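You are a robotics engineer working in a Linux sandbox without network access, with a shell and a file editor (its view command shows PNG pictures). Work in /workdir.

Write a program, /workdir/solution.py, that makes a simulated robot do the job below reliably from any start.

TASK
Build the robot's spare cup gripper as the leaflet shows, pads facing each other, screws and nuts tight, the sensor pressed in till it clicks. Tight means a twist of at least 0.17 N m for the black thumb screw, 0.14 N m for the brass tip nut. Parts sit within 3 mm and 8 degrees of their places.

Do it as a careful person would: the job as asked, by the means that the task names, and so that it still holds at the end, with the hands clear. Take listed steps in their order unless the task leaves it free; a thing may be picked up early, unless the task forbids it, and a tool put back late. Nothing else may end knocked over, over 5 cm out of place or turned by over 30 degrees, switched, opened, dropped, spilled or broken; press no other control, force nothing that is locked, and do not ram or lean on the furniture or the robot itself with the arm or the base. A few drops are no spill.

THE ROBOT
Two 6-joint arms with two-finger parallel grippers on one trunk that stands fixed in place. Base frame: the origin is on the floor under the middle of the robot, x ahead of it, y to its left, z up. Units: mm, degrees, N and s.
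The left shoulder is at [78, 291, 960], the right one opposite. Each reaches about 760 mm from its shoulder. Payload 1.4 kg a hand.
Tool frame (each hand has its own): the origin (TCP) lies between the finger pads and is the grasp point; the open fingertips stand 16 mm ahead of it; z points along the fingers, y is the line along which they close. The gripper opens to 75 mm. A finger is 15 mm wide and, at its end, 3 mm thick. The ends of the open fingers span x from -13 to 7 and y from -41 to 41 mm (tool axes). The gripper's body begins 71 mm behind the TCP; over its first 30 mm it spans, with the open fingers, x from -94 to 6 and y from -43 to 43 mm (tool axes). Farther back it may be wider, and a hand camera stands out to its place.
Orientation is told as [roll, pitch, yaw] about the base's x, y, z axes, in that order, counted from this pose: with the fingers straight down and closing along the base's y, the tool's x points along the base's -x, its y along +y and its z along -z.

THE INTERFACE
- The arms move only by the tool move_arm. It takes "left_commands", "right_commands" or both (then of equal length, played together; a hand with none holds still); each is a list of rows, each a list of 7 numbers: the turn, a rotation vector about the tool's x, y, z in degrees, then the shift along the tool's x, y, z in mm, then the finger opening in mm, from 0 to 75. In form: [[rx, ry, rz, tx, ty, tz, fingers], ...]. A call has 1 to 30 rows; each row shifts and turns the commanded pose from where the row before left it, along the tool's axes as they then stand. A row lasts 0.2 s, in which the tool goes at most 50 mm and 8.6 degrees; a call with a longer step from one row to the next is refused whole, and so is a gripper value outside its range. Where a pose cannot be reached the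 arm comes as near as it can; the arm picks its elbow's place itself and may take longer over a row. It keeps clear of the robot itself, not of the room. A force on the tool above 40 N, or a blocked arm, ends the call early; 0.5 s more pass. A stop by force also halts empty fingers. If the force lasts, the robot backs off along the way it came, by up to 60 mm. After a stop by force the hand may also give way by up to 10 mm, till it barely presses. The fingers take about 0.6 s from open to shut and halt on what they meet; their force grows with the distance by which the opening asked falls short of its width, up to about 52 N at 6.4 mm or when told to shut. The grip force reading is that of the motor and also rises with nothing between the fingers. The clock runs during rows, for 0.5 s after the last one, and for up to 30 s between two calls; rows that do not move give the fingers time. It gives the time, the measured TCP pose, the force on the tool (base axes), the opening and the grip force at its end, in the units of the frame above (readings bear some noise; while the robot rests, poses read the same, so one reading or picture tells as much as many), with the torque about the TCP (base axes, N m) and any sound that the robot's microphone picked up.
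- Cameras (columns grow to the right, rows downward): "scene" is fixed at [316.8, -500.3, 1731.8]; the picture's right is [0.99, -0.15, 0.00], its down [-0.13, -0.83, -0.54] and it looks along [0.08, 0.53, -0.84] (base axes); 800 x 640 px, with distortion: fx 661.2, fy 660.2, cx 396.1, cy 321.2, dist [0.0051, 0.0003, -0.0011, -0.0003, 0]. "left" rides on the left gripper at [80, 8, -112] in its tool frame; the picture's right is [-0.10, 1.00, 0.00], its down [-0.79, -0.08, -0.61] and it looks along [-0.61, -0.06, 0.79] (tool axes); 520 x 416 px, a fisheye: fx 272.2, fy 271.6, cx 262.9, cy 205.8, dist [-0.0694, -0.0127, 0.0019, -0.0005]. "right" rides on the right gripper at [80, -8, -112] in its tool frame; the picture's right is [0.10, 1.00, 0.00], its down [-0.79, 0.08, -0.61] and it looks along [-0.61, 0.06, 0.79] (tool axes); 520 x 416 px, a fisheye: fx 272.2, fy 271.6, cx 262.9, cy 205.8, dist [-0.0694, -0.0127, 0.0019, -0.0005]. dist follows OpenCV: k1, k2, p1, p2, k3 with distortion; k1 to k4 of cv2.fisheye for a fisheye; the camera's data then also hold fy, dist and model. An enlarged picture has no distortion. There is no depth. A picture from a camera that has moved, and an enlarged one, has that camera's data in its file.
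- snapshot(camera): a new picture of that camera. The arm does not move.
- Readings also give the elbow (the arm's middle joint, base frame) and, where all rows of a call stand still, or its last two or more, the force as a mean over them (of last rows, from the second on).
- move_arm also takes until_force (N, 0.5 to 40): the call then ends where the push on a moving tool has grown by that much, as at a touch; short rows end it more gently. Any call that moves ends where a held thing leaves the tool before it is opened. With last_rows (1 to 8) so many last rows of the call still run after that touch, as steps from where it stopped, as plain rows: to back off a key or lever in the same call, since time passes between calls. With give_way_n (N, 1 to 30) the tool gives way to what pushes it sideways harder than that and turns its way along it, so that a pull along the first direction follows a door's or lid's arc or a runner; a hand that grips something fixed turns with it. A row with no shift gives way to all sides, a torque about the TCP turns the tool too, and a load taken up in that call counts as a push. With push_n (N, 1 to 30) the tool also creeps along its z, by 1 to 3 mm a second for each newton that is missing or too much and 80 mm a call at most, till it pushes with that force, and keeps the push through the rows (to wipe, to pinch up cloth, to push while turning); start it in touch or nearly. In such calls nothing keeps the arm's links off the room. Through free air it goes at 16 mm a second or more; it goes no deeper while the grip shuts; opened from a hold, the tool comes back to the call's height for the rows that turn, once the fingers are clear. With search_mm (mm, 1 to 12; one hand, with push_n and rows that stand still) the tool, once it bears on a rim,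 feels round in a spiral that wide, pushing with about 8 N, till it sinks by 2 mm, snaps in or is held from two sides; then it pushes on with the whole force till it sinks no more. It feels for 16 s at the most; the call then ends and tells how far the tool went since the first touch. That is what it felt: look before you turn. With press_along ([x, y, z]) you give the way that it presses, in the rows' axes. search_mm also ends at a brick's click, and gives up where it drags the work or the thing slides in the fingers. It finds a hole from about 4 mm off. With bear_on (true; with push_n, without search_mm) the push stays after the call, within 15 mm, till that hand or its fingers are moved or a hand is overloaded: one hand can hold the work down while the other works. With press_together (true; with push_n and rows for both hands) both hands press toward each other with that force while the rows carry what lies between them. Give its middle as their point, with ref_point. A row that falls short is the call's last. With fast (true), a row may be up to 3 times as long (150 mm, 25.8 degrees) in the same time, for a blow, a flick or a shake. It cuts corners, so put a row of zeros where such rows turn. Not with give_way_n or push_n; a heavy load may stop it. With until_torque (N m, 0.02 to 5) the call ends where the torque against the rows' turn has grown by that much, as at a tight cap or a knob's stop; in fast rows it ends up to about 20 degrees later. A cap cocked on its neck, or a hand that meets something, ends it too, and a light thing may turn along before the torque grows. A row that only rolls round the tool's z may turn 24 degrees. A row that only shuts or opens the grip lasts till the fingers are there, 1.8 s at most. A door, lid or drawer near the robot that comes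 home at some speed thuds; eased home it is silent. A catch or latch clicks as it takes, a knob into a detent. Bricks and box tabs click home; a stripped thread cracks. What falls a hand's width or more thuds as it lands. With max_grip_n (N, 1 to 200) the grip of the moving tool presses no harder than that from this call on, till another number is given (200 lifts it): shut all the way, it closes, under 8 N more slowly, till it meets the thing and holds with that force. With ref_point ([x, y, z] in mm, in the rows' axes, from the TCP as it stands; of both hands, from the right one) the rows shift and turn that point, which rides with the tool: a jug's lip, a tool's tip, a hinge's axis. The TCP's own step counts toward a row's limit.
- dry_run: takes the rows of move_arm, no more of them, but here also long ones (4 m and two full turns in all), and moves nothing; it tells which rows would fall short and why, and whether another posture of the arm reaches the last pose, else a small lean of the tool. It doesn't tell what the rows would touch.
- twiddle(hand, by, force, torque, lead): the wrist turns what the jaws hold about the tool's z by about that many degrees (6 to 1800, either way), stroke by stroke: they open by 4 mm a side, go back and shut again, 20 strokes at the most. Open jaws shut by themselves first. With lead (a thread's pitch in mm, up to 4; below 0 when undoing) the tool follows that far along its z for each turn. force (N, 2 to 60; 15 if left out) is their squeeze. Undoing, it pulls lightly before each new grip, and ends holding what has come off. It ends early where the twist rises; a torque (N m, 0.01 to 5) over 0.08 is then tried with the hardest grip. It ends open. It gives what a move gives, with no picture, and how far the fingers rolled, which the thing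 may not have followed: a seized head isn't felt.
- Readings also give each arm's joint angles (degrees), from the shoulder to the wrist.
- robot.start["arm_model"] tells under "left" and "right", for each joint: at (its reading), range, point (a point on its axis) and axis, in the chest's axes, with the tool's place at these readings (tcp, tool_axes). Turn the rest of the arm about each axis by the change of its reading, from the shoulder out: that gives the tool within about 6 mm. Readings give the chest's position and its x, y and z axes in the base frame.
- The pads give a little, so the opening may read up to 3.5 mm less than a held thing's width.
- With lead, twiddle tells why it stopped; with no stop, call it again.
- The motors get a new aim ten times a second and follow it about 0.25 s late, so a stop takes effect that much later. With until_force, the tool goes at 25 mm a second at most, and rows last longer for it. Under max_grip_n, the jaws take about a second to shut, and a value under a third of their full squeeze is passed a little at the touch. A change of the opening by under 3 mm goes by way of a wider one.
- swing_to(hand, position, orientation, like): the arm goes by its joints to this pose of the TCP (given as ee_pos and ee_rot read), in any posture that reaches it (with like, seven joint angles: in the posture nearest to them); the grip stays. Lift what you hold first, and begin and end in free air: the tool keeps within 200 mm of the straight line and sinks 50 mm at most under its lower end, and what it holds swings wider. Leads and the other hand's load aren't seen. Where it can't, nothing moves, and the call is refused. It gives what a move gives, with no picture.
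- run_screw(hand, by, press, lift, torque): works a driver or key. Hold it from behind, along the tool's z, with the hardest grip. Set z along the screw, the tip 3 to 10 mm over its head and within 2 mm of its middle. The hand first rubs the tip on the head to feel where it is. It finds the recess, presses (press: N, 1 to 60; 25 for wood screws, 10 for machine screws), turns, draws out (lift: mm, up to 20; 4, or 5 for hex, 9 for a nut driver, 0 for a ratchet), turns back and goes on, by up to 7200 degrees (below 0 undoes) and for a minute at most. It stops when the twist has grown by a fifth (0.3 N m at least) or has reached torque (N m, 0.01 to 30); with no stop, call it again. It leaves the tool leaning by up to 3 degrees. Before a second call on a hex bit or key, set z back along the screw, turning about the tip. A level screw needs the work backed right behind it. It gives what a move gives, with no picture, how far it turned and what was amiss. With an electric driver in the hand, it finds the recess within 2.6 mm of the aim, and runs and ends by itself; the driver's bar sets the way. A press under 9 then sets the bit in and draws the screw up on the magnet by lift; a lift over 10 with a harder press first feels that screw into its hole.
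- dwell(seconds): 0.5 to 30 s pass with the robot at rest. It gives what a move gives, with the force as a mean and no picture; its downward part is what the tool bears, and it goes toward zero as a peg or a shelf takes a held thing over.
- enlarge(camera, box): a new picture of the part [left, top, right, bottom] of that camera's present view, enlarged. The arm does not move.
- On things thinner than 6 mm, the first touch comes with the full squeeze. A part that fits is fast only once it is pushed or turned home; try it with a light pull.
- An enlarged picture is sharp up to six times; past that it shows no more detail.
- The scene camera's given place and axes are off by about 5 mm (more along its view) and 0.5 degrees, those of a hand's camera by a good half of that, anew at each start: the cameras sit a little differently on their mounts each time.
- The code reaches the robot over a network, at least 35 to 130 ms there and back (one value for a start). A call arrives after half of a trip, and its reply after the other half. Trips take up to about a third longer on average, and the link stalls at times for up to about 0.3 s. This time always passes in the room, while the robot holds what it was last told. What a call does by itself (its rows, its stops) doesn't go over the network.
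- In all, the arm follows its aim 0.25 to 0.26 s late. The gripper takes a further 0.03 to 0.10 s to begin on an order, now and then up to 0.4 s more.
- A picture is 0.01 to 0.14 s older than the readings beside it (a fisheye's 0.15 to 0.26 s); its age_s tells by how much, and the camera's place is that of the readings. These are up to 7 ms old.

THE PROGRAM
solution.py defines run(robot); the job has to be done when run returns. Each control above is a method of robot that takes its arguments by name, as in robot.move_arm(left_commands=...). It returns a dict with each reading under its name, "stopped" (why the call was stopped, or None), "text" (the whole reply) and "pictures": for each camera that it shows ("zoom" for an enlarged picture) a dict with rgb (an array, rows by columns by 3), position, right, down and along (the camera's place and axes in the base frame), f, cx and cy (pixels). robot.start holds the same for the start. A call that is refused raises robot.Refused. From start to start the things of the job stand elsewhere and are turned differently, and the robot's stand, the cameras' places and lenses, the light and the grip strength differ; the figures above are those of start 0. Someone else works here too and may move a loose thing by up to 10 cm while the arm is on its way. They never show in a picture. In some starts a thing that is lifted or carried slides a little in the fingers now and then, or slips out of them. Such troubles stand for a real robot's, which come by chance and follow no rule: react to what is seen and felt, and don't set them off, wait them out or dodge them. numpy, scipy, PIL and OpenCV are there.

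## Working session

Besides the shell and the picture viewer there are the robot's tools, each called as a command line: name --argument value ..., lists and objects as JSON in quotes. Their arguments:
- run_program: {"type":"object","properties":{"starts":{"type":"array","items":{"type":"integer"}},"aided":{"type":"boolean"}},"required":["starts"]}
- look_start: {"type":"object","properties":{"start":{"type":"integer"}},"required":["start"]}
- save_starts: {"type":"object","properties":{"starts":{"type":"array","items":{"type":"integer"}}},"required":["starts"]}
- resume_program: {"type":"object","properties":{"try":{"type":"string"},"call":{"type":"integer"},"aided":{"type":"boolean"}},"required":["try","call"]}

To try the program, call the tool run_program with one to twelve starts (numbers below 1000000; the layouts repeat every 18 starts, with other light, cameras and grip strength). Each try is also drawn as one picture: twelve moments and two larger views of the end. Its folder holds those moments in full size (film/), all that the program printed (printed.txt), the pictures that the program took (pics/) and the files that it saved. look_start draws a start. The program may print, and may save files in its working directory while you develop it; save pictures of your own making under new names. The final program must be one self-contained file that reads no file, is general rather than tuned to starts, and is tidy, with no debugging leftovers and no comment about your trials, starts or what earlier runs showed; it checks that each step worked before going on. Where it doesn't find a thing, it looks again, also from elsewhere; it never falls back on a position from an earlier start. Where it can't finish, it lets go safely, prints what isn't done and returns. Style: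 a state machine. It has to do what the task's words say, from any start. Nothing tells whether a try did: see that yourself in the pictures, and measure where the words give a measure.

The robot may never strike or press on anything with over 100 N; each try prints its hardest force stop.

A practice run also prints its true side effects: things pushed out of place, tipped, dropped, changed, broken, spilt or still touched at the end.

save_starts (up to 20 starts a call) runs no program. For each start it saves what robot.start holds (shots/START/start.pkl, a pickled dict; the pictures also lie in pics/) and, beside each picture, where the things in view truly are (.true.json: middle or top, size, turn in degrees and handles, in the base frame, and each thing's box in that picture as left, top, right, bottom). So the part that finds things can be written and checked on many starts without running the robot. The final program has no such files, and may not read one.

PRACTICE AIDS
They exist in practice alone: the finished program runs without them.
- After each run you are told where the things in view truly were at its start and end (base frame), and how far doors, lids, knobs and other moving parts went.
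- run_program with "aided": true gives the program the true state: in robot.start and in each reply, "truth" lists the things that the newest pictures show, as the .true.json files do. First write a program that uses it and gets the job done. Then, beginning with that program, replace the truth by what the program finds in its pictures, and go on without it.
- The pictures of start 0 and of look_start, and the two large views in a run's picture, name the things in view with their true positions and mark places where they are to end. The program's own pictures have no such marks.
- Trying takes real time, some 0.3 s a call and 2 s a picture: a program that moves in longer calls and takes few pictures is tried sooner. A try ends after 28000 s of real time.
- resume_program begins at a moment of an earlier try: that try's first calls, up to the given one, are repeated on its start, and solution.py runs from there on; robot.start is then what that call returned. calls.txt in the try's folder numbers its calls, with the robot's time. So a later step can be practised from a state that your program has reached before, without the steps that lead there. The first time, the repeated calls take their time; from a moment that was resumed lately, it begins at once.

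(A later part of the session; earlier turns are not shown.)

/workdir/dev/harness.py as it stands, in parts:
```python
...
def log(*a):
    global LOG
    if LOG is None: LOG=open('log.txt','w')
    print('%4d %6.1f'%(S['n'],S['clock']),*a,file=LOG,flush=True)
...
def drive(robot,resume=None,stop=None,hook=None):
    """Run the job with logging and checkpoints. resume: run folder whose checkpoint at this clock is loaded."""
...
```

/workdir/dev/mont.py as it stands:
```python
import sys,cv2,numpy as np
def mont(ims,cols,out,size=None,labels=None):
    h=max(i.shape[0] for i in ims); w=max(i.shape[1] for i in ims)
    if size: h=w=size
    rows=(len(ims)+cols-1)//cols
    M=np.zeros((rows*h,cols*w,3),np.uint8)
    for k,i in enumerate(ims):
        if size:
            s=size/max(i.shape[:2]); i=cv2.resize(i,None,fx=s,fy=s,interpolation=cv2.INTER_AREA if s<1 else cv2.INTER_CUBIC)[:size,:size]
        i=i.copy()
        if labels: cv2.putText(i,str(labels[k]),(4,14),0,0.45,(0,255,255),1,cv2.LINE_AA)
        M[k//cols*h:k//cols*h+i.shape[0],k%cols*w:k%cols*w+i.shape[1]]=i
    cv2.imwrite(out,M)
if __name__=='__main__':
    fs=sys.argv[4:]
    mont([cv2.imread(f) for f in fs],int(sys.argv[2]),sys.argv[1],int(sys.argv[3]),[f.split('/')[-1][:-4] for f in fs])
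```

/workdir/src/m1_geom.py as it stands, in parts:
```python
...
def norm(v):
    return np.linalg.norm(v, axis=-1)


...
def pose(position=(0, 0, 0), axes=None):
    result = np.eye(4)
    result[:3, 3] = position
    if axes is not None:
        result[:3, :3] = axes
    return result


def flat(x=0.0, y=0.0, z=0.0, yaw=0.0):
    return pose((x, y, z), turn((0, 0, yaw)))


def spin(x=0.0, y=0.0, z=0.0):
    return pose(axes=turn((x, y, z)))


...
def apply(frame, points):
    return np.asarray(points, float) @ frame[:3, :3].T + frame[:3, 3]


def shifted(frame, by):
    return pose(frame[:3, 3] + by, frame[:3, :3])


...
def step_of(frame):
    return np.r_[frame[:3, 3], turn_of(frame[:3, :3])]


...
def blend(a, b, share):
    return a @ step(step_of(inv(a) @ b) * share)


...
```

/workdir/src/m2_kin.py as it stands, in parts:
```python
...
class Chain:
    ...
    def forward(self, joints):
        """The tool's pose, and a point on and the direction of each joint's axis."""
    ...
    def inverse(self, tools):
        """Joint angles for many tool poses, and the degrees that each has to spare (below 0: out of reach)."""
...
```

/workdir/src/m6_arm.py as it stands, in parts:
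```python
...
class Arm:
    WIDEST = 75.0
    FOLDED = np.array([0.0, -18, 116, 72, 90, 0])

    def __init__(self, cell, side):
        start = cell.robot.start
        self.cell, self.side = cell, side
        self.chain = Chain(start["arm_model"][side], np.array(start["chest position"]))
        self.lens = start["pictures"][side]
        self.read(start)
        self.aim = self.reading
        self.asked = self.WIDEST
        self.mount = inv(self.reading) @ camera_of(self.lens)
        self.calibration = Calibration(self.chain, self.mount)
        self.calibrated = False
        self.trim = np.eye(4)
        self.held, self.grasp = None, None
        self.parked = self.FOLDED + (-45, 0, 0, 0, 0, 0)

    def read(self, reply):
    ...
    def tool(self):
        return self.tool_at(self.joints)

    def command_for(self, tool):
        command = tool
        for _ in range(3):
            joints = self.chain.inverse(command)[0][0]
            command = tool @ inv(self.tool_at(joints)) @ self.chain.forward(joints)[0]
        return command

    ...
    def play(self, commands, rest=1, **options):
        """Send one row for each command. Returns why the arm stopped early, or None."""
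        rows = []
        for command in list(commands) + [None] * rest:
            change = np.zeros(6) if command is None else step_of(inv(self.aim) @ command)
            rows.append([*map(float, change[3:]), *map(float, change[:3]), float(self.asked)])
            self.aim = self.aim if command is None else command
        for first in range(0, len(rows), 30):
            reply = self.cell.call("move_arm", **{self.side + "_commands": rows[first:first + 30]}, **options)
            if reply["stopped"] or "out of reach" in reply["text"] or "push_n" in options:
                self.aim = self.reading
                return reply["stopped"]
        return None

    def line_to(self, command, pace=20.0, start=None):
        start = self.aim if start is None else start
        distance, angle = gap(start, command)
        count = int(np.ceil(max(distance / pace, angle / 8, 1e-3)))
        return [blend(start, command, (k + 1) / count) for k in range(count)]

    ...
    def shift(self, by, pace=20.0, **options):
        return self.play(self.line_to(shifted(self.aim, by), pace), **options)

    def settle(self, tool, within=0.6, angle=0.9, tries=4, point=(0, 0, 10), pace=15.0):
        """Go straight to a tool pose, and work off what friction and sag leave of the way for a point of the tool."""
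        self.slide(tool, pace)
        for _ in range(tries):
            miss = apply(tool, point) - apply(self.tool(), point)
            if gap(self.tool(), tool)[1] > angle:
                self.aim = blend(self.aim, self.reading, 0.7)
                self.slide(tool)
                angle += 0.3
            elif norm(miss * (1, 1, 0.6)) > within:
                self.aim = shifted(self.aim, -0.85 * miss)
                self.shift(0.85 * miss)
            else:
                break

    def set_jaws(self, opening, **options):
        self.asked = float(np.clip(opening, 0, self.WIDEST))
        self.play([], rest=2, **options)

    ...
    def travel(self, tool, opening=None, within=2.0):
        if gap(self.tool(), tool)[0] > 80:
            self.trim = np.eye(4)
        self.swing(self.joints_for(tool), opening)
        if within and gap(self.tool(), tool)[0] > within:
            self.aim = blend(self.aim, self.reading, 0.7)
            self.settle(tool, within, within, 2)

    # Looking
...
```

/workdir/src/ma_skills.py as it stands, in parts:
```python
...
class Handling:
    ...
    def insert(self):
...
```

```bash
cd /workdir; cat src/ma_skills.py src/mb_job.py dev/harness.py
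```

```text
from m9_plan import *
def log(*a): pass


# ----------------------------------------------------------------------------
# Carrying out one move
# ----------------------------------------------------------------------------

class Handling:
    def __init__(self, cell, move):
        self.cell, self.move = cell, move
        self.arm, self.part, self.kind, self.hold, self.seat = move.arm, move.part, move.part.kind, move.hold, move.seat
        self.group = [(self.kind.shape, np.eye(4))]

    # Picking up

    def grip_pose(self, rise=0.0):
        """The tool's pose for the planned hold, on the part as it was last seen."""
        seen = self.kind.nearest(self.part.frame, self.move.start)
        axes = flat(yaw=yaw_of(seen @ inv(self.move.start))) @ self.move.start @ self.hold.tool
        return pose((seen @ self.hold.tool)[:3, 3] + UP * rise, axes[:3, :3])

    def headroom(self, tool):
        """How far the tool has to rise till its fingertips are over the part."""
        return self.part.corners()[:, 2].max() - apply(tool, jaws_shape(self.hold.width).corners())[:, 2].min()

    def recognise(self):
        """Look anew at whatever lies where the part is thought to be."""
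        cell, part = self.cell, self.part
        view = self.arm.view(part.corners(), 30)
        if self.kind is not DOWEL:
            cell.parts.remove(part)
            around = part.centre() + grid((-45, 45), (-45, 45), (0,))
            kinds = [kind for kind in KINDS if kind is not DOWEL and (cell.loose(kind) or cell.lacking(kind))]
            for seen in Scan(cell, view, part.centre()).parts(kinds, np.vstack([around, part.corners()])):
                if norm(seen.centre() - part.centre()) > 15:
                    raise Setback("the %s has been moved" % seen.kind.name)
                if seen.kind is not self.kind or gap(self.kind.nearest(seen.frame, part.frame), part.frame)[1] > 10:
                    raise Setback("the %s lies otherwise than was thought" % seen.kind.name)
                cell.parts.remove(seen)
                part.frame = seen.frame
            cell.parts.append(part)
        if not self.refit(view, 12 if self.kind is DOWEL else 8):
            cell.parts.remove(part)
            raise Setback("the %s is not where it was seen" % self.kind.name)

    def refit(self, view, reach):
        part, group = self.part, list(self.group)
        blockers = self.cell.blockers(part)
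        if self.cell.level_at(part.centre(), DOWEL) > TABLE:
            group.append((BOARD.shape, inv(part.frame) @ self.cell.fixtures["board"][1]))
            blockers = [blocker for blocker in blockers if blocker[0] is not BOARD.shape]
        slack = slack_about(part.frame, pose(part.centre()), (reach, reach, reach / 3, 0.5, 0.5, 3))
        found = search([view], group, [part.frame], reach, slack, blockers)
        if found.score > 0.4:
            part.frame = found.frame
            if len(group) > 1:
                self.cell.fixtures["board"] = BOARD.shape, found.frame @ group[1][1]
        return found.score > 0.4

    def holding(self):
        return max(1.2, self.hold.width - 5) < self.arm.opening < self.hold.width + 2

    def pick(self):
        arm, part = self.arm, self.part
        lift = self.headroom(self.grip_pose()) + 16
        arm.travel(self.grip_pose(lift), self.hold.width + 2 * Planner.SIDE_ROOM)
        self.recognise()
        arm.settle(self.grip_pose(lift - 10), 1.5)
        arm.settle(self.grip_pose(4), 1.0)
        self.refit(arm.view(part.corners(), 25 if self.kind is DOWEL else 8), 4)
        arm.settle(self.grip_pose())
        astray = step_of(inv(arm.tool()) @ self.kind.nearest(part.frame, self.move.start) @ self.hold.tool)
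        log('astray', astray)
        arm.set_jaws(0, max_grip_n=200)
        if not self.holding():
            arm.set_jaws(self.hold.width + 2 * Planner.SIDE_ROOM)
            arm.shift(UP * lift)
            raise Setback("the jaws did not close on the %s" % self.kind.name)
        arm.held, arm.grasp = part, step(astray * (1, 0, 1, 0, 1, 0)) @ inv(self.hold.tool)
        arm.play([shifted(arm.aim, UP * rise) for rise in (2, 5, 9, 15, 25, 38)])
        self.check_held()

    def check_held(self):
        if not self.holding():
            raise Setback("the %s slipped out of the jaws" % self.kind.name)

    # Looking at the held part

    def held_frame(self):
        return self.arm.tool() @ self.arm.grasp

    def sight_held(self, views, reach):
        """Find the part between the jaws, in which it may have slid or swung."""
        arm, tool = self.arm, self.arm.tool()
        pivot = tool @ flat(z=10)
        blockers = self.cell.blockers(self.part)
        slack = slack_about(self.held_frame(), pivot, (reach / 3, 0.4, reach / 3, 0.7, reach / 2, 1.5))
        found = fit(views, self.group, self.held_frame(), slack, blockers, (8, 4))
        if found.score < 0.5:
            frames = [pivot @ spin(y=pitch) @ inv(pivot) @ self.held_frame() for pitch in span(30, 6)]
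            slack = slack_about(self.held_frame(), pivot, (4, 0.6, 4, 1, 6, 2))
            found = max(found, search(views, self.group, frames, 8, slack, blockers, level=False, keep=3), key=lambda f: f.score)
        if found.score > 0.33:
            log('grasp change', step_of(inv(pivot) @ found.frame @ inv(self.held_frame()) @ pivot))
            arm.grasp = inv(tool) @ found.frame
        return found.score > 0.33

    def sight(self, reach=2.0):
        """Measure anew where the hand, the held part and its seat are."""
        self.check_held()
        cell, arm = self.cell, self.arm
        along = np.clip(apply(inv(cell.housing), self.goal()[:3, 3])[0], -80, 80)
        points = np.vstack([apply(cell.housing, grid((along - 36, along + 36), (-28, 28), (0,))),
                            apply(self.held_frame(), self.kind.shape.corners())])
        views = [arm.view(points, reach + 2), cell.scene_view(points)]
        if not cell.sight_work(arm, views[:1], reach + 3) and not cell.sight_work(arm, views[:1], 15):
            log('NO HOUSING')
        seen = self.sight_held(views, reach)
        if self.seat.base:
            cell.sight_tower(self.seat.base, views)
        return seen

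    # Putting in

    def goal(self, height=0.0):
        return shifted(self.kind.nearest(self.seat.frame(self.cell.housing), self.move.end), UP * height)

    def foot(self):
        """The end of the part that goes in first, in its own frame."""
        return UP * self.kind.height * (self.move.end[2, 2] < 0)

    def offset(self):
        return apply(self.held_frame(), self.foot()) - apply(self.goal(), self.foot())

    def bring(self, height, within, tries=4):
        self.arm.settle(self.goal(height) @ inv(self.arm.grasp), within, 0.9, tries, apply(self.arm.grasp, self.foot()), 6.0)

    def align(self, height):
        """Hover with the part's foot right over its seat."""
        for _ in range(4):
            self.bring(height, 0.4, 5)
            self.sight()
            log('align', self.offset(), turn_of((self.held_frame() @ inv(self.goal()))[:3, :3]))
            if norm(self.offset()[:2]) < 0.55 and gap(self.held_frame(), self.goal())[1] < 1.8:
                break

    def sink(self, height):
        """Go down to this height; returns by how much the part is held up."""
        arm = self.arm
        arm.shift(UP * (height - self.offset()[2]), 2.0 if self.offset()[2] - height < 12 else 4.0, until_force=16)
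        log('sink', height, self.offset(), arm.force)
        self.check_held()
        return self.offset()[2] - height

    def insert(self):
        arm, bottom = self.arm, release_height(self.kind)
        arm.travel(self.goal(self.seat.entries[0] + 14) @ inv(arm.grasp))
        self.sight(5.0)
        for entry in self.seat.entries:
            for attempt in range(5):
                self.align(entry + 2.5)
                if self.sink(entry - 4.5) < 2:
                    break
                arm.shift(UP * 6, 3.0)
            else:
                raise Setback("the %s does not go in" % self.kind.name)
        self.sink(bottom - (0 if bottom else 1.5) if self.seat.fastened else self.seat.entries[-1] - 7)

    def release(self):
        arm = self.arm
        self.part.frame, arm.held = self.held_frame(), None
        arm.set_jaws(self.hold.width + Planner.SIDE_ROOM)
        arm.shift(UP * (self.headroom(arm.tool()) + 12), 6.0)

    def set_down(self):
        """Lay the part on the table, to be taken up again in another way."""
        arm, end = self.arm, self.move.end
        arm.travel(shifted(end, UP * 25) @ inv(arm.grasp))
        self.check_held()
        self.sight_held([arm.view(apply(self.held_frame(), self.kind.shape.corners()))], 4.0)
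        arm.settle(shifted(end, UP * 7) @ inv(arm.grasp), 1.5)
        arm.shift(UP * -14, 1.0, until_force=4)
        self.release()
from ma_skills import *


# ----------------------------------------------------------------------------
# The job as a state machine: each state returns the next one
# ----------------------------------------------------------------------------

class Job:
    def __init__(self, robot):
        self.cell = Cell(robot)
        self.steps = leaflet_steps()
        self.handling = None
        self.setbacks = 0

    def run(self, state=None):
        state = state or self.locate
        while state:
            try:
                state = self.enter(state)
            except (Setback, self.cell.robot.Refused) as trouble:
                print("Setback:", trouble)
                log("SETBACK", trouble)
                self.setbacks += 1
                state = self.recover if self.setbacks < 4 else None

    def enter(self, state):
        return state()

    def locate(self):
        """Find the housing and the leaflet, moving the arms out of the scene camera's way as needed."""
        cell = self.cell
        for heading in (-45, -100, -15):
            for arm in cell.arms:
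                arm.parked[0] = heading
                cell.park(arm)
            if cell.find_housing():
                break
        else:
            raise Setback("the housing is not to be seen")
        for arm in cell.arms:
            arm.parked = cell.parking(arm)
            cell.park(arm)
        cell.find_leaflet()
        return self.take_stock

    def take_stock(self):
        cell = self.cell
        wanted = lambda: [kind for kind in KINDS if cell.lacking(kind) > 0]
        if "board" not in cell.fixtures:
            survey(cell, cell.scene_view, cell.area(-560, 560), [BOARD, COVER])
        kinds = wanted()
        for x in (-380, 0, 380):
            survey(cell, cell.scene_view, cell.area(x - 200, x + 200), kinds)
        cell.prune()
        for x, y in [(x, y) for x in (0, -200, 200, -400, 400) for y in (-90, 90)]:
            if not wanted():
                break
            spot = apply(cell.housing, (x, y, -HOUSING_HEIGHT))
            arm = cell.look_down_on(spot)
            if arm:
                survey(cell, arm.view, spot + grid((-130, 130), (-130, 130), (0,)), wanted())
                cell.prune()
        log('stock', [(p.kind.name, p.frame[:2, 3].round(), int(tilt_of(p.frame)), round(p.score, 2)) for p in cell.loose()])
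        return self.choose

    def choose(self):
        cell = self.cell
        seats = next((free for step in self.steps if (free := [seat for seat in step if not seat.part])), None)
        if not seats:
            return self.finish
        if not cell.loose(seats[0].kind):
            raise Setback("no %s is in sight" % seats[0].kind.name)
        move = plan(cell, seats)
        if move is None:
            raise Setback("no arm can bring the %s to its seat" % seats[0].kind.name)
        log('PLAN', move.part.kind.name, move.arm.side, 'cost %.1f' % move.cost, 'lean', 180 - tilt_of(move.end @ move.hold.tool), move.seat is not None)
        if not move.arm.calibrated:
            cell.calibrate(move.arm)
        self.handling = Handling(cell, move)
        return self.pick

    def pick(self):
        self.handling.pick()
        return self.insert if self.handling.seat else self.relay

    def relay(self):
        self.handling.set_down()
        return self.choose

    def insert(self):
        self.handling.insert()
        return self.let_go if self.handling.seat.fastened else self.fasten

    def fasten(self):
        return self.let_go

    def let_go(self):
        handling = self.handling
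        handling.release()
        part, seat = handling.part, handling.seat
        part.seat, seat.part, part.frame = seat, part, seat.frame(self.cell.housing)
        points = np.vstack([part.corners(), apply(self.cell.housing, grid((-30, 30), (-28, 28), (0,))) + (part.frame - self.cell.housing)[:3, 3] * (1, 1, 0)])
        views = [handling.arm.view(points), self.cell.scene_view(points)]
        self.cell.sight_work(handling.arm, views[:1])
        found = fit(views, handling.group, part.frame, np.array([2, 2, 2, 2, 2, 4.0]), self.cell.blockers(part))
        log('SEATED', part.kind.name, round(found.score, 2), step_of(inv(part.frame) @ found.frame))
        self.setbacks = 0
        return self.choose

    def recover(self):
        for arm in self.cell.arms:
            if arm.held:
                return None
        self.cell.prune()
        return self.take_stock if any(self.cell.lacking(kind) > 0 for kind in KINDS) else self.choose

    def finish(self):
        for arm in self.cell.arms:
            self.cell.park(arm)


def run(robot):
    Job(robot).run()
"""Dev-only logging round the program: wraps robot calls and fits."""
import sys,os,time,pickle,inspect
os.environ.setdefault('OMP_NUM_THREADS','1')
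import numpy as np,cv2
np.set_printoptions(precision=2,suppress=True,linewidth=200)
LOG=None; S=dict(n=0,clock=0,pic=0,t0=time.time(),depth=0)
def log(*a):
    global LOG
    if LOG is None: LOG=open('log.txt','w')
    print('%4d %6.1f'%(S['n'],S['clock']),*a,file=LOG,flush=True)
def caller(k=2,n=3):
    out=[]; f=sys._getframe(k)
    while f and len(out)<n:
        nm=f.f_code.co_name
        if nm not in('call','play','w','<listcomp>','<genexpr>','<lambda>','run','slide','shift'): out.append(nm)
        f=f.f_back
    return '<'.join(out)
class Spy:
    def __init__(s,robot): s._r=robot; s.start=robot.start; s.Refused=robot.Refused; s.last=robot.start
    def __getattr__(s,name):
        fn=getattr(s._r,name)
        def w(**kw):
            S['n']+=1
            try: r=fn(**kw)
            except s.Refused as e: log('REFUSED',name,e); raise
            S['clock']=r.get('clock',S['clock']); s.last=r
            if name in('enlarge','snapshot'):
                S['pic']+=1
                for p in r['pictures'].values(): p['n']=S['n']; p['cam']=kw['camera']
                return r
            h=kw.get('hand') or ('left' if 'left_commands' in kw else 'right')
            extra=[l for l in r['text'].split('\n') if l and not l.startswith(('left_','right_','chest','clock')) and 'joints allow' not in l]
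            o={k:v for k,v in kw.items() if 'commands' not in k}
            log(' ',h[0],name if name!='move_arm' else len(kw[h+'_commands']),caller(2,2),np.array(r[h+'_ee_pos']),'F',np.array(r[h+'_force']),'T',np.array(r[h+'_wrist_torque']),'op',r[h+'_opening'],r[h+'_gripper_force'],o or '',' | '.join(extra))
            return r
        return w
def install(M,save=True):
    """M: list of modules sharing the names."""
    m0=M[0]; init=m0.View.__init__
    def vinit(self,picture,*a,**k): init(self,picture,*a,**k); self.n=picture.get('n',0); self.cam=picture.get('cam','?')
    m0.View.__init__=vinit
    def wrapfit(fn,name):
        sig=inspect.signature(fn)
        def w(*a,**k):
            S['depth']+=1; t=time.time()
            try: F=fn(*a,**k)
            finally: S['depth']-=1
            if S['depth']==0 and not S.get('quiet'):
                b=sig.bind(*a,**k); b.apply_defaults(); A=b.arguments; fr=A['frame'] if 'frame' in A else min(A['frames'],key=lambda f:m0.gap(f,F.frame)[1])
                nm=A['group'][0][0].name; d=np.r_[F.frame[:3,3]-fr[:3,3],m0.turn_of(F.frame[:3,:3]@fr[:3,:3].T)]
                log('   fit',nm,caller(2,2),[(v.cam[0],v.n) for v in A['views']],'score %.2f n %d'%(F.score,F.count),'d',d,'%.2fs'%(time.time()-t))
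                if save:
                    rec=dict(name=nm,who=caller(2,3),views=[dict(n=v.n,cam=v.cam,camera=v.camera,f=v.f,centre=v.centre,screens=[(s.name,p,g,s.blocks if s.name in('arm','jaws') else None) for s,p,g in v.screens],px=m0.Outline(v,A['group'],F.frame,A['blockers'],6).pixels(F.frame).astype(np.float32)) for v in A['views']],group=[(s.name,p) for s,p in A['group']],frame=F.frame,start=fr,slack=A['slack'],score=F.score,info=F.information,blockers=[(s.name,p,g) for s,p,g in A['blockers']])
                    with open('fits.pkl','ab') as f: pickle.dump(rec,f)
            return F
        return w
    for name in('fit','search'):
        w=wrapfit(getattr(m0,name),name)
        for m in M:
            if hasattr(m,name): setattr(m,name,w)
def mods():
    import glob,importlib
    sys.path.insert(0,'/workdir/src')
    return [importlib.import_module(os.path.basename(f)[:-3]) for f in sorted(glob.glob('/workdir/src/m*.py'))][::-1]

def drive(robot,resume=None,stop=None,hook=None):
    """Run the job with logging and checkpoints. resume: run folder whose checkpoint at this clock is loaded."""
    import glob,traceback
    M=mods(); install(M); m=M[0]; spy=Spy(robot)
    for x in M: x.log=log
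    fixed={'robot':spy}
    for k in m.KINDS+[m.BOARD]: fixed['k'+k.name]=k; fixed['s'+k.name]=k.shape
    for s in (m.HOUSING,m.CRADLE,m.LEAFLET): fixed['s'+s.name]=s
    ids={id(v):k for k,v in fixed.items()}
    class P(pickle.Pickler):
        def persistent_id(s,o): return ids.get(id(o))
    class U(pickle.Unpickler):
        def persistent_load(s,k): return fixed[k]
    def enter(job,state):
        h=job.handling; nm=state.__name__; kind=h.kind.name if h and nm not in('choose','take_stock') else ''
        log('STATE',nm,kind,'real %.0f'%(time.time()-S['t0']))
        for lens in [job.cell.lens]+[a.lens for a in job.cell.arms]: lens['rgb']=np.zeros(np.shape(lens['rgb'])[:2]+(0,))
        with open('ck_%d_%.1f.pkl'%(S['n'],S['clock']),'wb') as f: P(f).dump((job,nm,S['n']))
        if stop and stop(job,nm,kind): return None
        return state()
    m.Job.enter=enter; state=None
    if robot.start.get('clock',1)>0:
        job,nm,S['n']=U(open(glob.glob('/workdir/runs/%s/ck_%d_*.pkl'%resume)[0],'rb')).load(); state=getattr(job,nm)
    else: job=m.Job(spy)
    try: hook(job,m) if hook else job.run(state)
    except Exception: log(traceback.format_exc()); print(traceback.format_exc()[-600:])
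    print('seated',sum(bool(s.part) for st in job.steps for s in st),'real %.0f'%(time.time()-S['t0']))
```

View /workdir/start0/pics/000_scene.png

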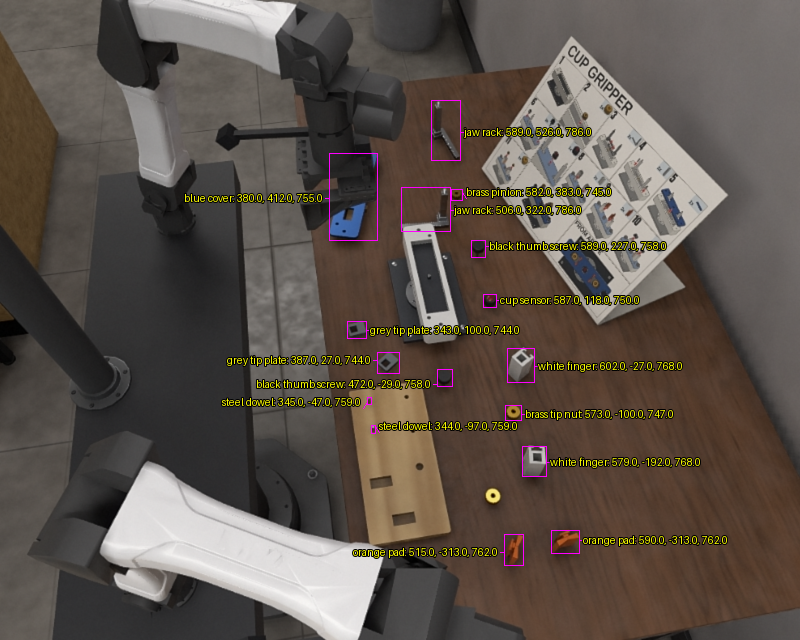

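```bash
cd /workdir; cat solution.py; cat dev/d_fr2.py; cat dev/lg.sh dev/sf.py dev/emu.py dev/t_find.py dev/t_plan.py
```

```text
import sys; sys.path.insert(0,'/workdir/dev')
from harness import *
def exp(job,m):
    cell=job.cell; rng=np.random.default_rng(0); D=[]
    for arm,spots in zip(cell.arms,([(470,200,20),(330,300,0)],[(480,-200,30)])):
      for x,y,lean in spots:
        head=np.degrees(np.arctan2(y-arm.chain.base[1],x-60))
        T=m.flat(x,y,900,head)@m.spin(y=-lean)@m.pose(axes=m.FINGERS_DOWN)
        cell.make_way(arm); arm.play(arm.line_to(T,30),rest=2); q0=arm.chain.inverse(T)[0][0]; c=q0.copy()
        for k in range(110):
            if k<80: c=q0+0.5*(c-q0)+rng.normal(0,1,6)*[.3,.5,.5,.8,.8,.8]
            else: c=arm.joints.copy() if k==80 else c+rng.normal(0,1,6)*0.02
            arm.play([arm.chain.forward(c)[0]],rest=2 if k%2 else 0)
            D.append(dict(side=arm.side,x=x,c=c.copy(),q=arm.joints.copy(),F=arm.force,T=arm.torque,rest=k%2,chain=arm.chain))
    pickle.dump(D,open('fr.pkl','wb'))
def run(robot): drive(robot,hook=exp)
from util import *
import m7_cell
R={}
for run in ('013_start0','013_start18'):
    D=pickle.load(open(f'runs/{run}/fr.pkl','rb'))
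    for x in (470,330,480):
        d=[e for e in D if e['x']==x][:80]; ch=d[0]['chain']
        c=np.array([e['c'] for e in d]); q=np.array([e['q'] for e in d])
        T,P,A=ch.forward(q.mean(0)); J=np.radians(np.cross(A,T[:3,3]-P)); J=J@flat(yaw=q.mean(0)[0]*ch.signs[0])[:3,:3]
        R[run[9:],x]=c,q,J
for x in (470,330,480):
    (c,q,J),(_,q2,_)=R['0',x],R['18',x]
    print(x,'J',J[:5].round(1).tolist())
    print('  err sd',((c-q)@J).std(0),((c-q2)@J).std(0),'diff/sqrt2',((q-q2)@J).std(0)/1.41,(q-q2).std(0)/1.41)
    X=[];Y=[]
    for qq in (q,q2):
        e=c-qq; e=e-e.mean(0); u=np.diff(c,axis=0)+e[:-1]
        f=np.tanh(u/[.15,.3,.3,.6,.6,.6]); X.append(np.c_[f[1:],np.diff(c,axis=0)[1:],f[:-1]]); Y.append(e[2:])
    X=np.vstack(X);Y=np.vstack(Y)
    dg=np.array([X[:,j]@Y[:,j]/(X[:,j]@X[:,j]) for j in range(6)]); print('  diag',dg,((Y-X[:,:6]*dg)@J).std(0))
    for n in (6,12,18):
        W=np.linalg.lstsq(X[:,:n],Y,rcond=None)[0]; r=Y-X[:,:n]@W; print('  n',n,(r@J).std(0),r.std(0),'pitch',r[:,1:4].sum(1).std().round(2))
    print(W.T[:5])
#!/bin/bash
# lg.sh 012s0 from to [grep pattern]
d=$(ls -d /workdir/runs/${1/s/_start})
awk -v a=$2 -v b=$3 '$1>=a && $1<=b' $d/log.txt | grep -E "${4:-.}" | sed -E 's/ T \[[^]]*\]//; s/ +/ /g; s/\[ /[/g; s/ \]/]/g; s/ [0-9.]+s$//; s/'"'"'//g; s/^ ?([0-9]+) [0-9.]+ /\1 /' | cut -c1-${W:-170}
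"""show fits: sf.py RUN cols size n1 n2 ... (call numbers, or a:b ranges); prefix r = raw"""
import sys,pickle,glob,cv2,numpy as np
from mont import mont
def fits(run):
    out=[]
    try:
        with open(run+'/fits.pkl','rb') as f:
            while True: out.append(pickle.load(f))
    except (EOFError,FileNotFoundError,pickle.UnpicklingError): pass
    return out
def picmap(run):
    calls=[l.split() for l in open(run+'/calls.txt')]
    ns=[int(c[0]) for c in calls if c[3] in('enlarge','snapshot')]
    fs=[f for f in sorted(glob.glob(run+'/pics/*.png'),key=lambda f:int(f.split('/')[-1].split('_')[0])) if not f.split('/')[-1].startswith('000_')]
    return dict(zip(ns[len(ns)-len(fs):],fs))
def rundir(a): return sorted(glob.glob('/workdir/runs/'+a.replace('s','_start') +('' if 's' in a else '_*')))[0]
if __name__=='__main__':
    run=rundir(sys.argv[1]); pm=picmap(run); F=fits(run); ims=[]; labs=[]
    for a in sys.argv[4:]:
        raw=a[0]=='r'; a=a.lstrip('r')
        ns=[n for n in pm if int(a.split(':')[0])<=n<=int(a.split(':')[-1])]
        for n in ns:
            im=cv2.imread(pm[n]); lab=str(n); last={}
            for r in F:
                for v in r['views']:
                    if v['n']==n: last[r['name']]=(r,v)
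            for k,(r,v) in enumerate(last.values()):
                lab+=' %s %.2f'%(r['name'],r['score'])
                if not raw:
                    for p in v['px']: cv2.circle(im,(int(p[0]*16),int(p[1]*16)),14,[(0,255,0),(255,0,255),(0,255,255),(255,255,0)][k%4],-1,cv2.LINE_AA,4)
            ims.append(np.ascontiguousarray(im[::-1,::-1]) if im.shape[0]==im.shape[1] else im); labs.append(lab)
    mont(ims,int(sys.argv[2]),'/workdir/view/m.png',int(sys.argv[3]),labs)
"""Offline stand-in for the scene camera, from mosaics."""
from util import *
import m7_cell
class Emu:
    class Refused(Exception): pass
    def __init__(s,run):
        s.d=d=pickle.load(open(f'/workdir/runs/{run}/data.pkl','rb')); s.start=dict(d['start']); s.start.update(d['last']); s.n=0; s.log=[]
    def enlarge(s,camera,box):
        P=[v['pic'] for v in s.d['views']]; w=P[0]; H,W=w['rgb'].shape[:2]
        k=min(W/(box[2]-box[0]),H/(box[3]-box[1])); c=np.array([box[0]+box[2],box[1]+box[3]])/2
        f=w['f']*k; cx,cy=(np.array([w['cx'],w['cy']])-c)*k+[W/2,H/2]
        out=np.zeros((H,W,3),np.uint8)
        for p in (P if k>1.05 else P[:1]):
            r=f/p['f']; im=p['rgb'] if r>0.7 else cv2.GaussianBlur(p['rgb'],(0,0),0.4/r)
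            A=np.array([[r,0,cx-.5-(p['cx']-.5)*r],[0,r,cy-.5-(p['cy']-.5)*r]])
            if A[0,2]>W or A[1,2]>H or A[0,2]+W*r<0 or A[1,2]+H*r<0: continue
            cv2.warpAffine(im,A,(W,H),out,cv2.INTER_LINEAR,cv2.BORDER_TRANSPARENT)
        s.n+=1; s.log.append(out)
        return dict(text='',stopped=None,pictures=dict(zoom=dict(rgb=out,f=f,cx=cx,cy=cy)))
from emu import *
from m8_finder import *
from truths import things
ims=[];labs=[]
for st in map(int,sys.argv[1:]):
    R=Emu('011_start%d'%st); cell=Cell(R); t=time.time()
    cell.housing=R.d['housing']; cell.eye=R.d['eye']; cell.fixtures['housing']=HOUSING,cell.housing
    ok=cell.find_leaflet()
    area=lambda x0,x1: apply(cell.housing,grid((x0,x1),(-220,190),(-70,-20)))
    survey(cell,cell.scene_view,area(-560,560),[BOARD,COVER])
    for x in (-380,0,380): survey(cell,cell.scene_view,area(x-200,x+200),[k for k in KINDS if k is not DOWEL])
    print(st,'leaf',ok,'board','board' in cell.fixtures,'pics',R.n,'%.1fs'%(time.time()-t))
    T=things(st%18); left=list(cell.parts); out=[]
    for th in T:
        c=np.array(th['centre']); p=min(left,key=lambda p:norm(p.centre()-c)) if left else None
        nm=th['name'].split()[-1]
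        if p is None or norm(p.centre()-c)>22: out.append('MISS '+nm); continue
        left.remove(p); k=p.kind
        dy=0 if k.round else wrap(yaw_of(p.frame)+180-th['yaw'],360/k.turns)
        if k.name.split()[-1]!=nm or abs(tilt_of(p.frame)-th['tilt'])>10 or (abs(dy)>6 and th['tilt']<5): out.append('BAD %s as %s tilt %d dy %d %.2f'%(nm,k.name,tilt_of(p.frame),dy,p.score))
        elif 0<p.score<0.65: out.append('low %s %.2f'%(nm,p.score))
    print('   ',out,'extra',[(p.kind.name,int(tilt_of(p.frame)),round(p.score,2)) for p in left])
    v=cell.scene_view(area(-520,480)); v.screens=(); im=bgr(v)
    for s,f in cell.standing():
        if s.paths: draw(v,[(s,np.eye(4))],f,im,spacing=3)
    ims.append(im); labs.append(st)
    pickle.dump(dict(fixtures={k:f for k,(s,f) in cell.fixtures.items()},parts=[(p.kind.name,p.frame) for p in cell.parts]),open('dev/found_%d.pkl'%st,'wb'))
mont(ims,min(len(ims),2),'view/m.png',None,labs)
from emu import *
from m9_plan import *
from truths import things
for st in map(int,sys.argv[1:]):
    R=Emu('011_start%d'%st); cell=Cell(R); t=time.time()
    cell.housing=R.d['housing']; cell.eye=R.d['eye']; cell.fixtures['housing']=HOUSING,cell.housing
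    F=pickle.load(open('dev/found_%d.pkl'%st,'rb'))
    for n,s in dict(board=BOARD.shape,leaflet=LEAFLET,cradle=CRADLE).items(): cell.fixtures[n]=s,F['fixtures'][n]
    K={k.name:k for k in KINDS}; cell.parts=[Part(K[n],f,1) for n,f in F['parts']]
    for a in cell.arms: a.parked=cell.parking(a)
    print('==',st,[a.parked[0] for a in cell.arms]); out=[]
    for stp in leaflet_steps():
        for _ in range(7):
            seats=[s for s in stp if not s.part]
            if not seats: break
            t=time.time(); m=plan(cell,seats) if cell.loose(seats[0].kind) else None
            if m is None:
                out.append('NONE '+seats[0].kind.name+str(len(cell.loose(seats[0].kind)))); s=seats[0]; s.part=Part(s.kind,s.frame(cell.housing),1); s.part.seat=s; cell.parts.append(s.part); continue
            q=[m.arm.chain.inverse(f@m.hold.tool)[0][0] for f in (m.start,m.end)]
            ln=[int(np.sign(-(f@m.hold.tool)[2,0])*(180-tilt_of(f@m.hold.tool))) for f in (m.start,m.end)]
            out.append('%s%s %s c%.1f lean%d/%d el%d/%d%s'%('' if m.seat else '*',m.part.kind.name.split()[-1],m.arm.side[0],m.cost,*ln,q[0][2],q[1][2],' %.0fs'%(time.time()-t) if time.time()-t>2 else ''))
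            m.part.frame=m.end
            if m.seat: m.seat.part=m.part; m.part.seat=m.seat; m.part.frame=m.seat.frame(cell.housing)
    print('; '.join(out))
```

```bash
cd /workdir; python - <<'E'
import re
s=open('src/m6_arm.py').read()
old=s[s.index('    def settle(self'):s.index('    def set_jaws')]
new='''    def lead(self, change):
        """How far past their goal the joints have to be sent for friction to let them move by this much."""
        lead = self.FRICTION * np.sign(change)
        for _ in range(12):
            lead = self.FRICTION * np.tanh((change + lead) / self.ONSET)
        return lead

    def steer(self, tool, pace=15.0, free=True, **options):
        """Go straight to a tool pose, allowing for friction and for the droop that moves in free air have shown."""
        way = self.chain.inverse(self.line_to(self.command_for(tool), pace, self.reading))[0]
        sent = way + self.lead(way - self.joints) + self.droop
        stopped = self.play([self.chain.forward(joints)[0] for joints in sent], **options)
        if free and not stopped:
            self.droop = np.clip(self.droop + 0.3 * (way[-1] - self.joints), -0.5, 0.5)
        return stopped

    def miss(self, tool, points):
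        """How far the worst of these points of the tool lies from where it should; height counts less."""
        return norm((apply(tool, points) - apply(self.tool(), points)) * (1, 1, 0.4)).max()

    def settle(self, tool, within=0.7, tries=4, points=((0, 0, 10),), pace=15.0):
        for _ in range(tries):
            if self.miss(tool, points) < within and gap(self.tool(), tool)[1] < max(within, 0.9):
                break
            self.steer(tool, pace, rest=0)

'''
s=s.replace(old,new)
s=s.replace('''    FOLDED = np.array([0.0, -18, 116, 72, 90, 0])
''','''    FOLDED = np.array([0.0, -18, 116, 72, 90, 0])
    FRICTION = np.array([0.06, 0.26, 0.12, 0.58, 0.52, 0.57])
    ONSET = np.array([0.15, 0.3, 0.3, 0.62, 0.6, 0.62])
''')
s=s.replace('''        self.trim = np.eye(4)
        self.held, self.grasp''','''        self.trim = np.eye(4)
        self.droop = np.zeros(6)
        self.held, self.grasp''')
s=s.replace('''        if within and gap(self.tool(), tool)[0] > within:
            self.aim = blend(self.aim, self.reading, 0.7)
            self.settle(tool, within, within, 2)
''','''        if within:
            self.settle(tool, within, 2)
''')
s=s.replace('''        for command in list(commands) + [None] * rest:
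            change = np.zeros(6) if command is None else step_of(inv(self.aim) @ command)
            rows.append([*map(float, change[3:]), *map(float, change[:3]), float(self.asked)])
            self.aim = self.aim if command is None else command
''','''        for command in commands:
            for piece in [command] if options.get("fast") else self.line_to(command, 49.0, sharpest=8.5):
                change, self.aim = step_of(inv(self.aim) @ piece), piece
                rows.append([*map(float, change[3:]), *map(float, change[:3]), self.asked])
        rows += [[0.0] * 6 + [self.asked]] * rest
''')
s=s.replace('''    def line_to(self, command, pace=20.0, start=None):''','''    def line_to(self, command, pace=20.0, start=None, sharpest=7.0):''').replace('angle / 8, 1e-3','angle / sharpest, 1e-3')
open('src/m6_arm.py','w').write(s)
E
cat > solution.py <<'E'
import sys; sys.path.insert(0,'/workdir/dev')
from harness import *
def exp(job,m):
    cell=job.cell; rng=np.random.default_rng(0); D=[]; E=[]
    arm=cell.arms[1]; arm.set_jaws(0)
    for x,y,lean in [(430,-400,0),(470,-400,35)]:
        head=np.degrees(np.arctan2(y-arm.chain.base[1],x-60))
        T=m.flat(x,y,810,head)@m.spin(y=-lean)@m.pose(axes=m.FINGERS_DOWN)
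        arm.play(arm.line_to(T,30),rest=2)
        for k in range(16):
            n0=S['n']; arm.settle(T,0.4,6); a=arm.tool(); n=S['n']-n0
            arm.steer(m.shifted(T,(0,0,-4)),(5,2,1,0.3)[k%4],rest=0)
            E.append((lean,k%4,n,*(a[:3,3]-T[:3,3]),*(arm.tool()[:3,3]-T[:3,3]),*arm.droop))
        arm.shift(m.UP*-75,2,until_force=10)
        log('touch',arm.reading[:3,3]); T0=arm.reading.copy()
        for k in range(60):
            d=np.r_[rng.normal(0,3,2),-rng.uniform(2,13)]
            c=m.shifted(T0,d)@m.spin(*rng.normal(0,1,3)*(0.7,0.7,0.3))
            st=arm.play(arm.line_to(c,4),rest=3)
            if not st: D.append(dict(lean=lean,c=arm.chain.inverse(c)[0][0],q=arm.joints.copy(),F=arm.force,T=arm.torque,chain=arm.chain))
        arm.shift(m.UP*60)
    pickle.dump((D,np.array(E)),open('fr.pkl','wb'))
def run(robot): drive(robot,hook=exp)
E
```

```text
(no output)
```

run_program --starts '[0,18]'

```text
start 0: the program ran to its end; ended at 392 s after 320 calls; force stops 0; side effects: none; picture: runs/014_start0/film.png
truly, at the start (base frame, mm): brass pinion middle [582.0, 383.0, 745.0], turned 159.0 degrees; blue cover middle [380.0, 412.0, 755.0], turned -108.0 degrees; jaw rack middle [506.0, 322.0, 786.0], turned -5.0 degrees; steel dowel middle [345.0, -47.0, 759.0], turned -90.0 degrees; white finger middle [602.0, -27.0, 768.0], turned -149.0 degrees; orange pad middle [590.0, -313.0, 762.0], turned 102.0 degrees; grey tip plate middle [343.0, 100.0, 744.0], turned -174.0 degrees; jaw rack middle [589.0, 526.0, 786.0], turned 101.0 degrees; steel dowel middle [344.0, -97.0, 759.0], turned -90.0 degrees; white finger middle [579.0, -192.0, 768.0], turned -102.0 degrees; orange pad middle [515.0, -313.0, 762.0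], turned 151.0 degrees; grey tip plate middle [387.0, 27.0, 744.0], turned -143.0 degrees; cup sensor middle [587.0, 118.0, 750.0], turned -161.0 degrees; black thumb screw middle [589.0, 227.0, 758.0], turned 81.0 degrees; brass tip nut middle [573.0, -100.0, 747.0], turned -66.0 degrees; black thumb screw middle [472.0, -29.0, 758.0], turned 167.0 degrees
truly, at the end (base frame, mm): brass pinion middle [582.0, 383.0, 745.0], turned 159.0 degrees; blue cover middle [380.0, 412.0, 755.0], turned -108.0 degrees; jaw rack middle [506.0, 322.0, 786.0], turned -5.0 degrees; steel dowel middle [345.0, -47.0, 759.0], turned -90.0 degrees; white finger middle [602.0, -27.0, 768.0], turned -149.0 degrees; orange pad middle [590.0, -313.0, 762.0], turned 102.0 degrees; grey tip plate middle [343.0, 100.0, 744.0], turned -174.0 degrees; jaw rack middle [589.0, 526.0, 786.0], turned 101.0 degrees; steel dowel middle [344.0, -97.0, 759.0], turned -90.0 degrees; white finger middle [579.0, -192.0, 768.0], turned -102.0 degrees; orange pad middle [515.0, -313.0, 762.0], turned 151.0 degrees; grey tip plate middle [387.0, 27.0, 744.0], turned -143.0 degrees; cup sensor middle [587.0, 118.0, 750.0], turned -161.0 degrees; black thumb screw middle [589.0, 227.0, 758.0], turned 81.0 degrees; brass tip nut middle [573.0, -100.0, 747.0], turned -66.0 degrees; black thumb screw middle [472.0, -29.0, 758.0], turned 167.0 degrees
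seated 0 real 263

start 18: the program ran to its end; ended at 377 s after 294 calls; force stops 6, the hardest at 47 N; side effects: none; picture: runs/014_start18/film.png
truly, at the start (base frame, mm): brass pinion middle [582.0, 383.0, 745.0], turned 159.0 degrees; blue cover middle [380.0, 412.0, 755.0], turned -108.0 degrees; jaw rack middle [506.0, 322.0, 786.0], turned -5.0 degrees; steel dowel middle [345.0, -47.0, 759.0], turned -90.0 degrees; white finger middle [602.0, -27.0, 768.0], turned -149.0 degrees; orange pad middle [590.0, -313.0, 762.0], turned 102.0 degrees; grey tip plate middle [343.0, 100.0, 744.0], turned -174.0 degrees; jaw rack middle [589.0, 526.0, 786.0], turned 101.0 degrees; steel dowel middle [344.0, -97.0, 759.0], turned -90.0 degrees; white finger middle [579.0, -192.0, 768.0], turned -102.0 degrees; orange pad middle [515.0, -313.0, 762.0], turned 151.0 degrees; grey tip plate middle [387.0, 27.0, 744.0], turned -143.0 degrees; cup sensor middle [587.0, 118.0, 750.0], turned -161.0 degrees; black thumb screw middle [589.0, 227.0, 758.0], turned 81.0 degrees; brass tip nut middle [573.0, -100.0, 747.0], turned -66.0 degrees; black thumb screw middle [472.0, -29.0, 758.0], turned 167.0 degrees
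truly, at the end (base frame, mm): brass pinion middle [582.0, 383.0, 745.0], turned 159.0 degrees; blue cover middle [380.0, 412.0, 755.0], turned -108.0 degrees; jaw rack middle [506.0, 322.0, 786.0], turned -5.0 degrees; steel dowel middle [345.0, -47.0, 759.0], turned -90.0 degrees; white finger middle [602.0, -27.0, 768.0], turned -149.0 degrees; orange pad middle [590.0, -313.0, 762.0], turned 102.0 degrees; grey tip plate middle [343.0, 100.0, 744.0], turned -174.0 degrees; jaw rack middle [589.0, 526.0, 786.0], turned 101.0 degrees; steel dowel middle [344.0, -97.0, 759.0], turned -90.0 degrees; white finger middle [579.0, -192.0, 768.0], turned -102.0 degrees; orange pad middle [515.0, -313.0, 762.0], turned 151.0 degrees; grey tip plate middle [387.0, 27.0, 744.0], turned -143.0 degrees; cup sensor middle [587.0, 118.0, 750.0], turned -161.0 degrees; black thumb screw middle [589.0, 227.0, 758.0], turned 81.0 degrees; brass tip nut middle [573.0, -100.0, 747.0], turned -66.0 degrees; black thumb screw middle [472.0, -29.0, 758.0], turned 167.0 degrees
seated 0 real 245
```

```bash
cd /workdir; cat > dev/d_st.py <<'E'
from util import *
import m7_cell
for run in ('014_start0','014_start18'):
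    D,E=pickle.load(open(f'runs/{run}/fr.pkl','rb'))
    print(run,'tries',E[:,2].astype(int)); print('hover rms',np.sqrt((E[:,3:6]**2).mean(0)))
    for k in range(4):
        e=E[E[:,1]==k]; print(' pace',k,'end',e[:,6:9].mean(0),e[:,6:9].std(0))
    print('droop',E[:16,9:].mean(0),E[16:,9:].mean(0),E[:16,9:].std(0))
    for lean in (0,35):
        d=[e for e in D if e['lean']==lean]; tau=[];err=[]
        for e in d:
            T,P,A=e['chain'].forward(e['q']); tau.append(-(np.cross(A,T[:3,3]-P)@e['F']/1000+A@e['T'])); err.append(e['c']-e['q'])
        tau=np.array(tau);err=np.array(err)
        print(' lean',lean,len(d),'Fz',np.percentile([e['F'][2] for e in d],[10,50,90]))
        for j in range(6):
            k,b=np.polyfit(err[:,j],tau[:,j],1); print('   j',j,'K %.3f Nm/deg b %.2f res %.3f sd_err %.2f'%(k,b,(tau[:,j]-k*err[:,j]-b).std(),err[:,j].std()))
E
cd /workdir; OMP_NUM_THREADS=1 PYTHONPATH=dev:src python dev/d_st.py
```

```text
Traceback (most recent call last):
  File "/workdir/dev/d_st.py", line 1, in <module>
    from util import *
  File "/workdir/dev/util.py", line 3, in <module>
    from m2_kin import *
  File "/workdir/src/m2_kin.py", line 1, in <module>
    from m1_geom import *
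  File "/workdir/src/m1_geom.py", line 4, in <module>
    import cv2
ModuleNotFoundError: No module named 'cv2'
```

```bash
cd /workdir; OMP_NUM_THREADS=1 python dev/d_st.py
```

```text
014_start0 tries [6 6 3 4 6 6 6 5 6 5 6 6 6 6 6 6 6 3 2 2 6 6 6 2 3 4 6 5 5 6 6 4]
hover rms [0.71 0.38 0.59]
 pace 0 end [ 0.04 -0.08 -3.88] [1.09 0.5  0.58]
 pace 1 end [ 0.91 -0.19 -3.31] [0.59 0.37 0.57]
 pace 2 end [ 0.51  0.24 -3.69] [0.57 0.4  0.37]
 pace 3 end [ 0.74 -0.27 -3.64] [0.54 0.23 0.61]
droop [ 0.04 -0.13  0.22 -0.16  0.13 -0.04] [-0.19  0.01 -0.44  0.4  -0.21  0.08] [0.05 0.07 0.14 0.11 0.08 0.05]
 lean 0 60 Fz [ 6.89 13.8  20.24]
   j 0 K 1.685 Nm/deg b 0.16 res 0.304 sd_err 0.13
   j 1 K 5.266 Nm/deg b 0.74 res 1.705 sd_err 0.30
   j 2 K 3.655 Nm/deg b 2.48 res 1.044 sd_err 0.34
   j 3 K 0.158 Nm/deg b -0.15 res 0.461 sd_err 0.75
   j 4 K 0.158 Nm/deg b -0.06 res 0.139 sd_err 0.58
   j 5 K 0.078 Nm/deg b 0.01 res 0.033 sd_err 0.40
 lean 35 60 Fz [15.38 27.85 32.32]
   j 0 K 1.979 Nm/deg b -0.12 res 0.308 sd_err 0.12
   j 1 K 5.409 Nm/deg b 1.77 res 0.935 sd_err 0.34
   j 2 K 1.815 Nm/deg b 1.69 res 0.495 sd_err 0.24
   j 3 K 0.196 Nm/deg b 0.04 res 0.331 sd_err 0.92
   j 4 K 0.111 Nm/deg b -0.15 res 0.165 sd_err 0.51
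   j 5 K 0.132 Nm/deg b -0.01 res 0.042 sd_err 0.43
014_start18 tries [6 2 6 2 2 6 6 4 1 6 6 6 6 3 5 1 6 6 4 6 2 4 4 2 6 6 2 2 5 1 6 5]
hover rms [0.65 0.28 0.55]
 pace 0 end [-0.39 -0.36 -4.12] [0.53 0.71 0.42]
 pace 1 end [ 0.63 -0.36 -3.84] [0.66 0.39 0.35]
 pace 2 end [ 0.71 -0.24 -3.59] [0.52 0.33 0.31]
 pace 3 end [ 0.34 -0.21 -4.03] [0.59 0.72 0.74]
droop [ 0.05  0.06 -0.07  0.15 -0.2  -0.03] [-0.31 -0.32 -0.11  0.42 -0.49 -0.4 ] [0.04 0.03 0.08 0.09 0.02 0.04]
 lean 0 60 Fz [ 6.57 14.55 20.33]
   j 0 K 1.569 Nm/deg b 0.26 res 0.306 sd_err 0.12
   j 1 K 5.993 Nm/deg b 1.02 res 1.600 sd_err 0.28
   j 2 K 3.529 Nm/deg b 1.91 res 1.073 sd_err 0.35
   j 3 K 0.124 Nm/deg b -0.16 res 0.476 sd_err 0.77
   j 4 K 0.158 Nm/deg b -0.04 res 0.129 sd_err 0.61
   j 5 K 0.096 Nm/deg b 0.06 res 0.031 sd_err 0.38
 lean 35 54 Fz [18.75 30.25 33.47]
   j 0 K 1.740 Nm/deg b 0.17 res 0.311 sd_err 0.11
   j 1 K 1.519 Nm/deg b 7.55 res 1.757 sd_err 0.34
   j 2 K 1.998 Nm/deg b 1.69 res 0.532 sd_err 0.22
   j 3 K 0.177 Nm/deg b 0.12 res 0.307 sd_err 0.84
   j 4 K 0.112 Nm/deg b -0.13 res 0.153 sd_err 0.49
   j 5 K 0.115 Nm/deg b 0.02 res 0.043 sd_err 0.43
```

```bash
cd /workdir; grep -E "steer" runs/014_start0/log.txt | head -60 | awk '{ $2=""; print }' | sed -E 's/ F .*//; s/ +/ /g; s/r ([0-9]+) steer</\1 /' | paste - - - | column -t -s$'\t'; head -c 900 runs/014_start0/calls.txt
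```

```text
1 1.7 s move_arm
2 4.3 s move_arm
3 5.0 s move_arm
4 5.8 s move_arm
5 6.5 s move_arm
6 7.3 s move_arm
7 8.1 s move_arm
8 8.8 s move_arm
9 9.6 s move_arm
10 10.4 s move_arm
11 11.1 s move_arm
12 11.9 s move_arm
13 12.7 s move_arm
14 13.4 s move_arm
15 14.2 s move_arm
16 15.4 s move_arm
17 16.1 s move_arm
18 16.9 s move_arm
19 17.6 s move_arm
20 19.0 s move_arm
21 19.8 s move_arm
22 20.5 s move_arm
23 21.4 s move_arm
24 22.1 s move_arm
25 25.5 s move_arm
26 26.3 s move_arm
27 27.0 s move_arm
28 27.8 s move_arm
29 28.6 s move_arm
30 29.3 s move_arm
31 30.1 s move_arm
32 31.1 s move_arm
33 31.8 s move_arm
34 32.6 s move_arm
35 33.3 s move_arm
36 34.1 s move_arm
37 34.9 s move_arm
38 35.6 s move_arm
39 36.8 s move_arm
40 37.5 s move_arm
41 38.3 s move_arm
42 39.1 s move_arm
43 39.8 s move_arm
44 40.6 s move_arm
45 41.6 s move_arm
46 42.7 s move_arm
47 43.5 s move_arm
48 44.2 s move_arm
49 45.bash: column: command not found
```

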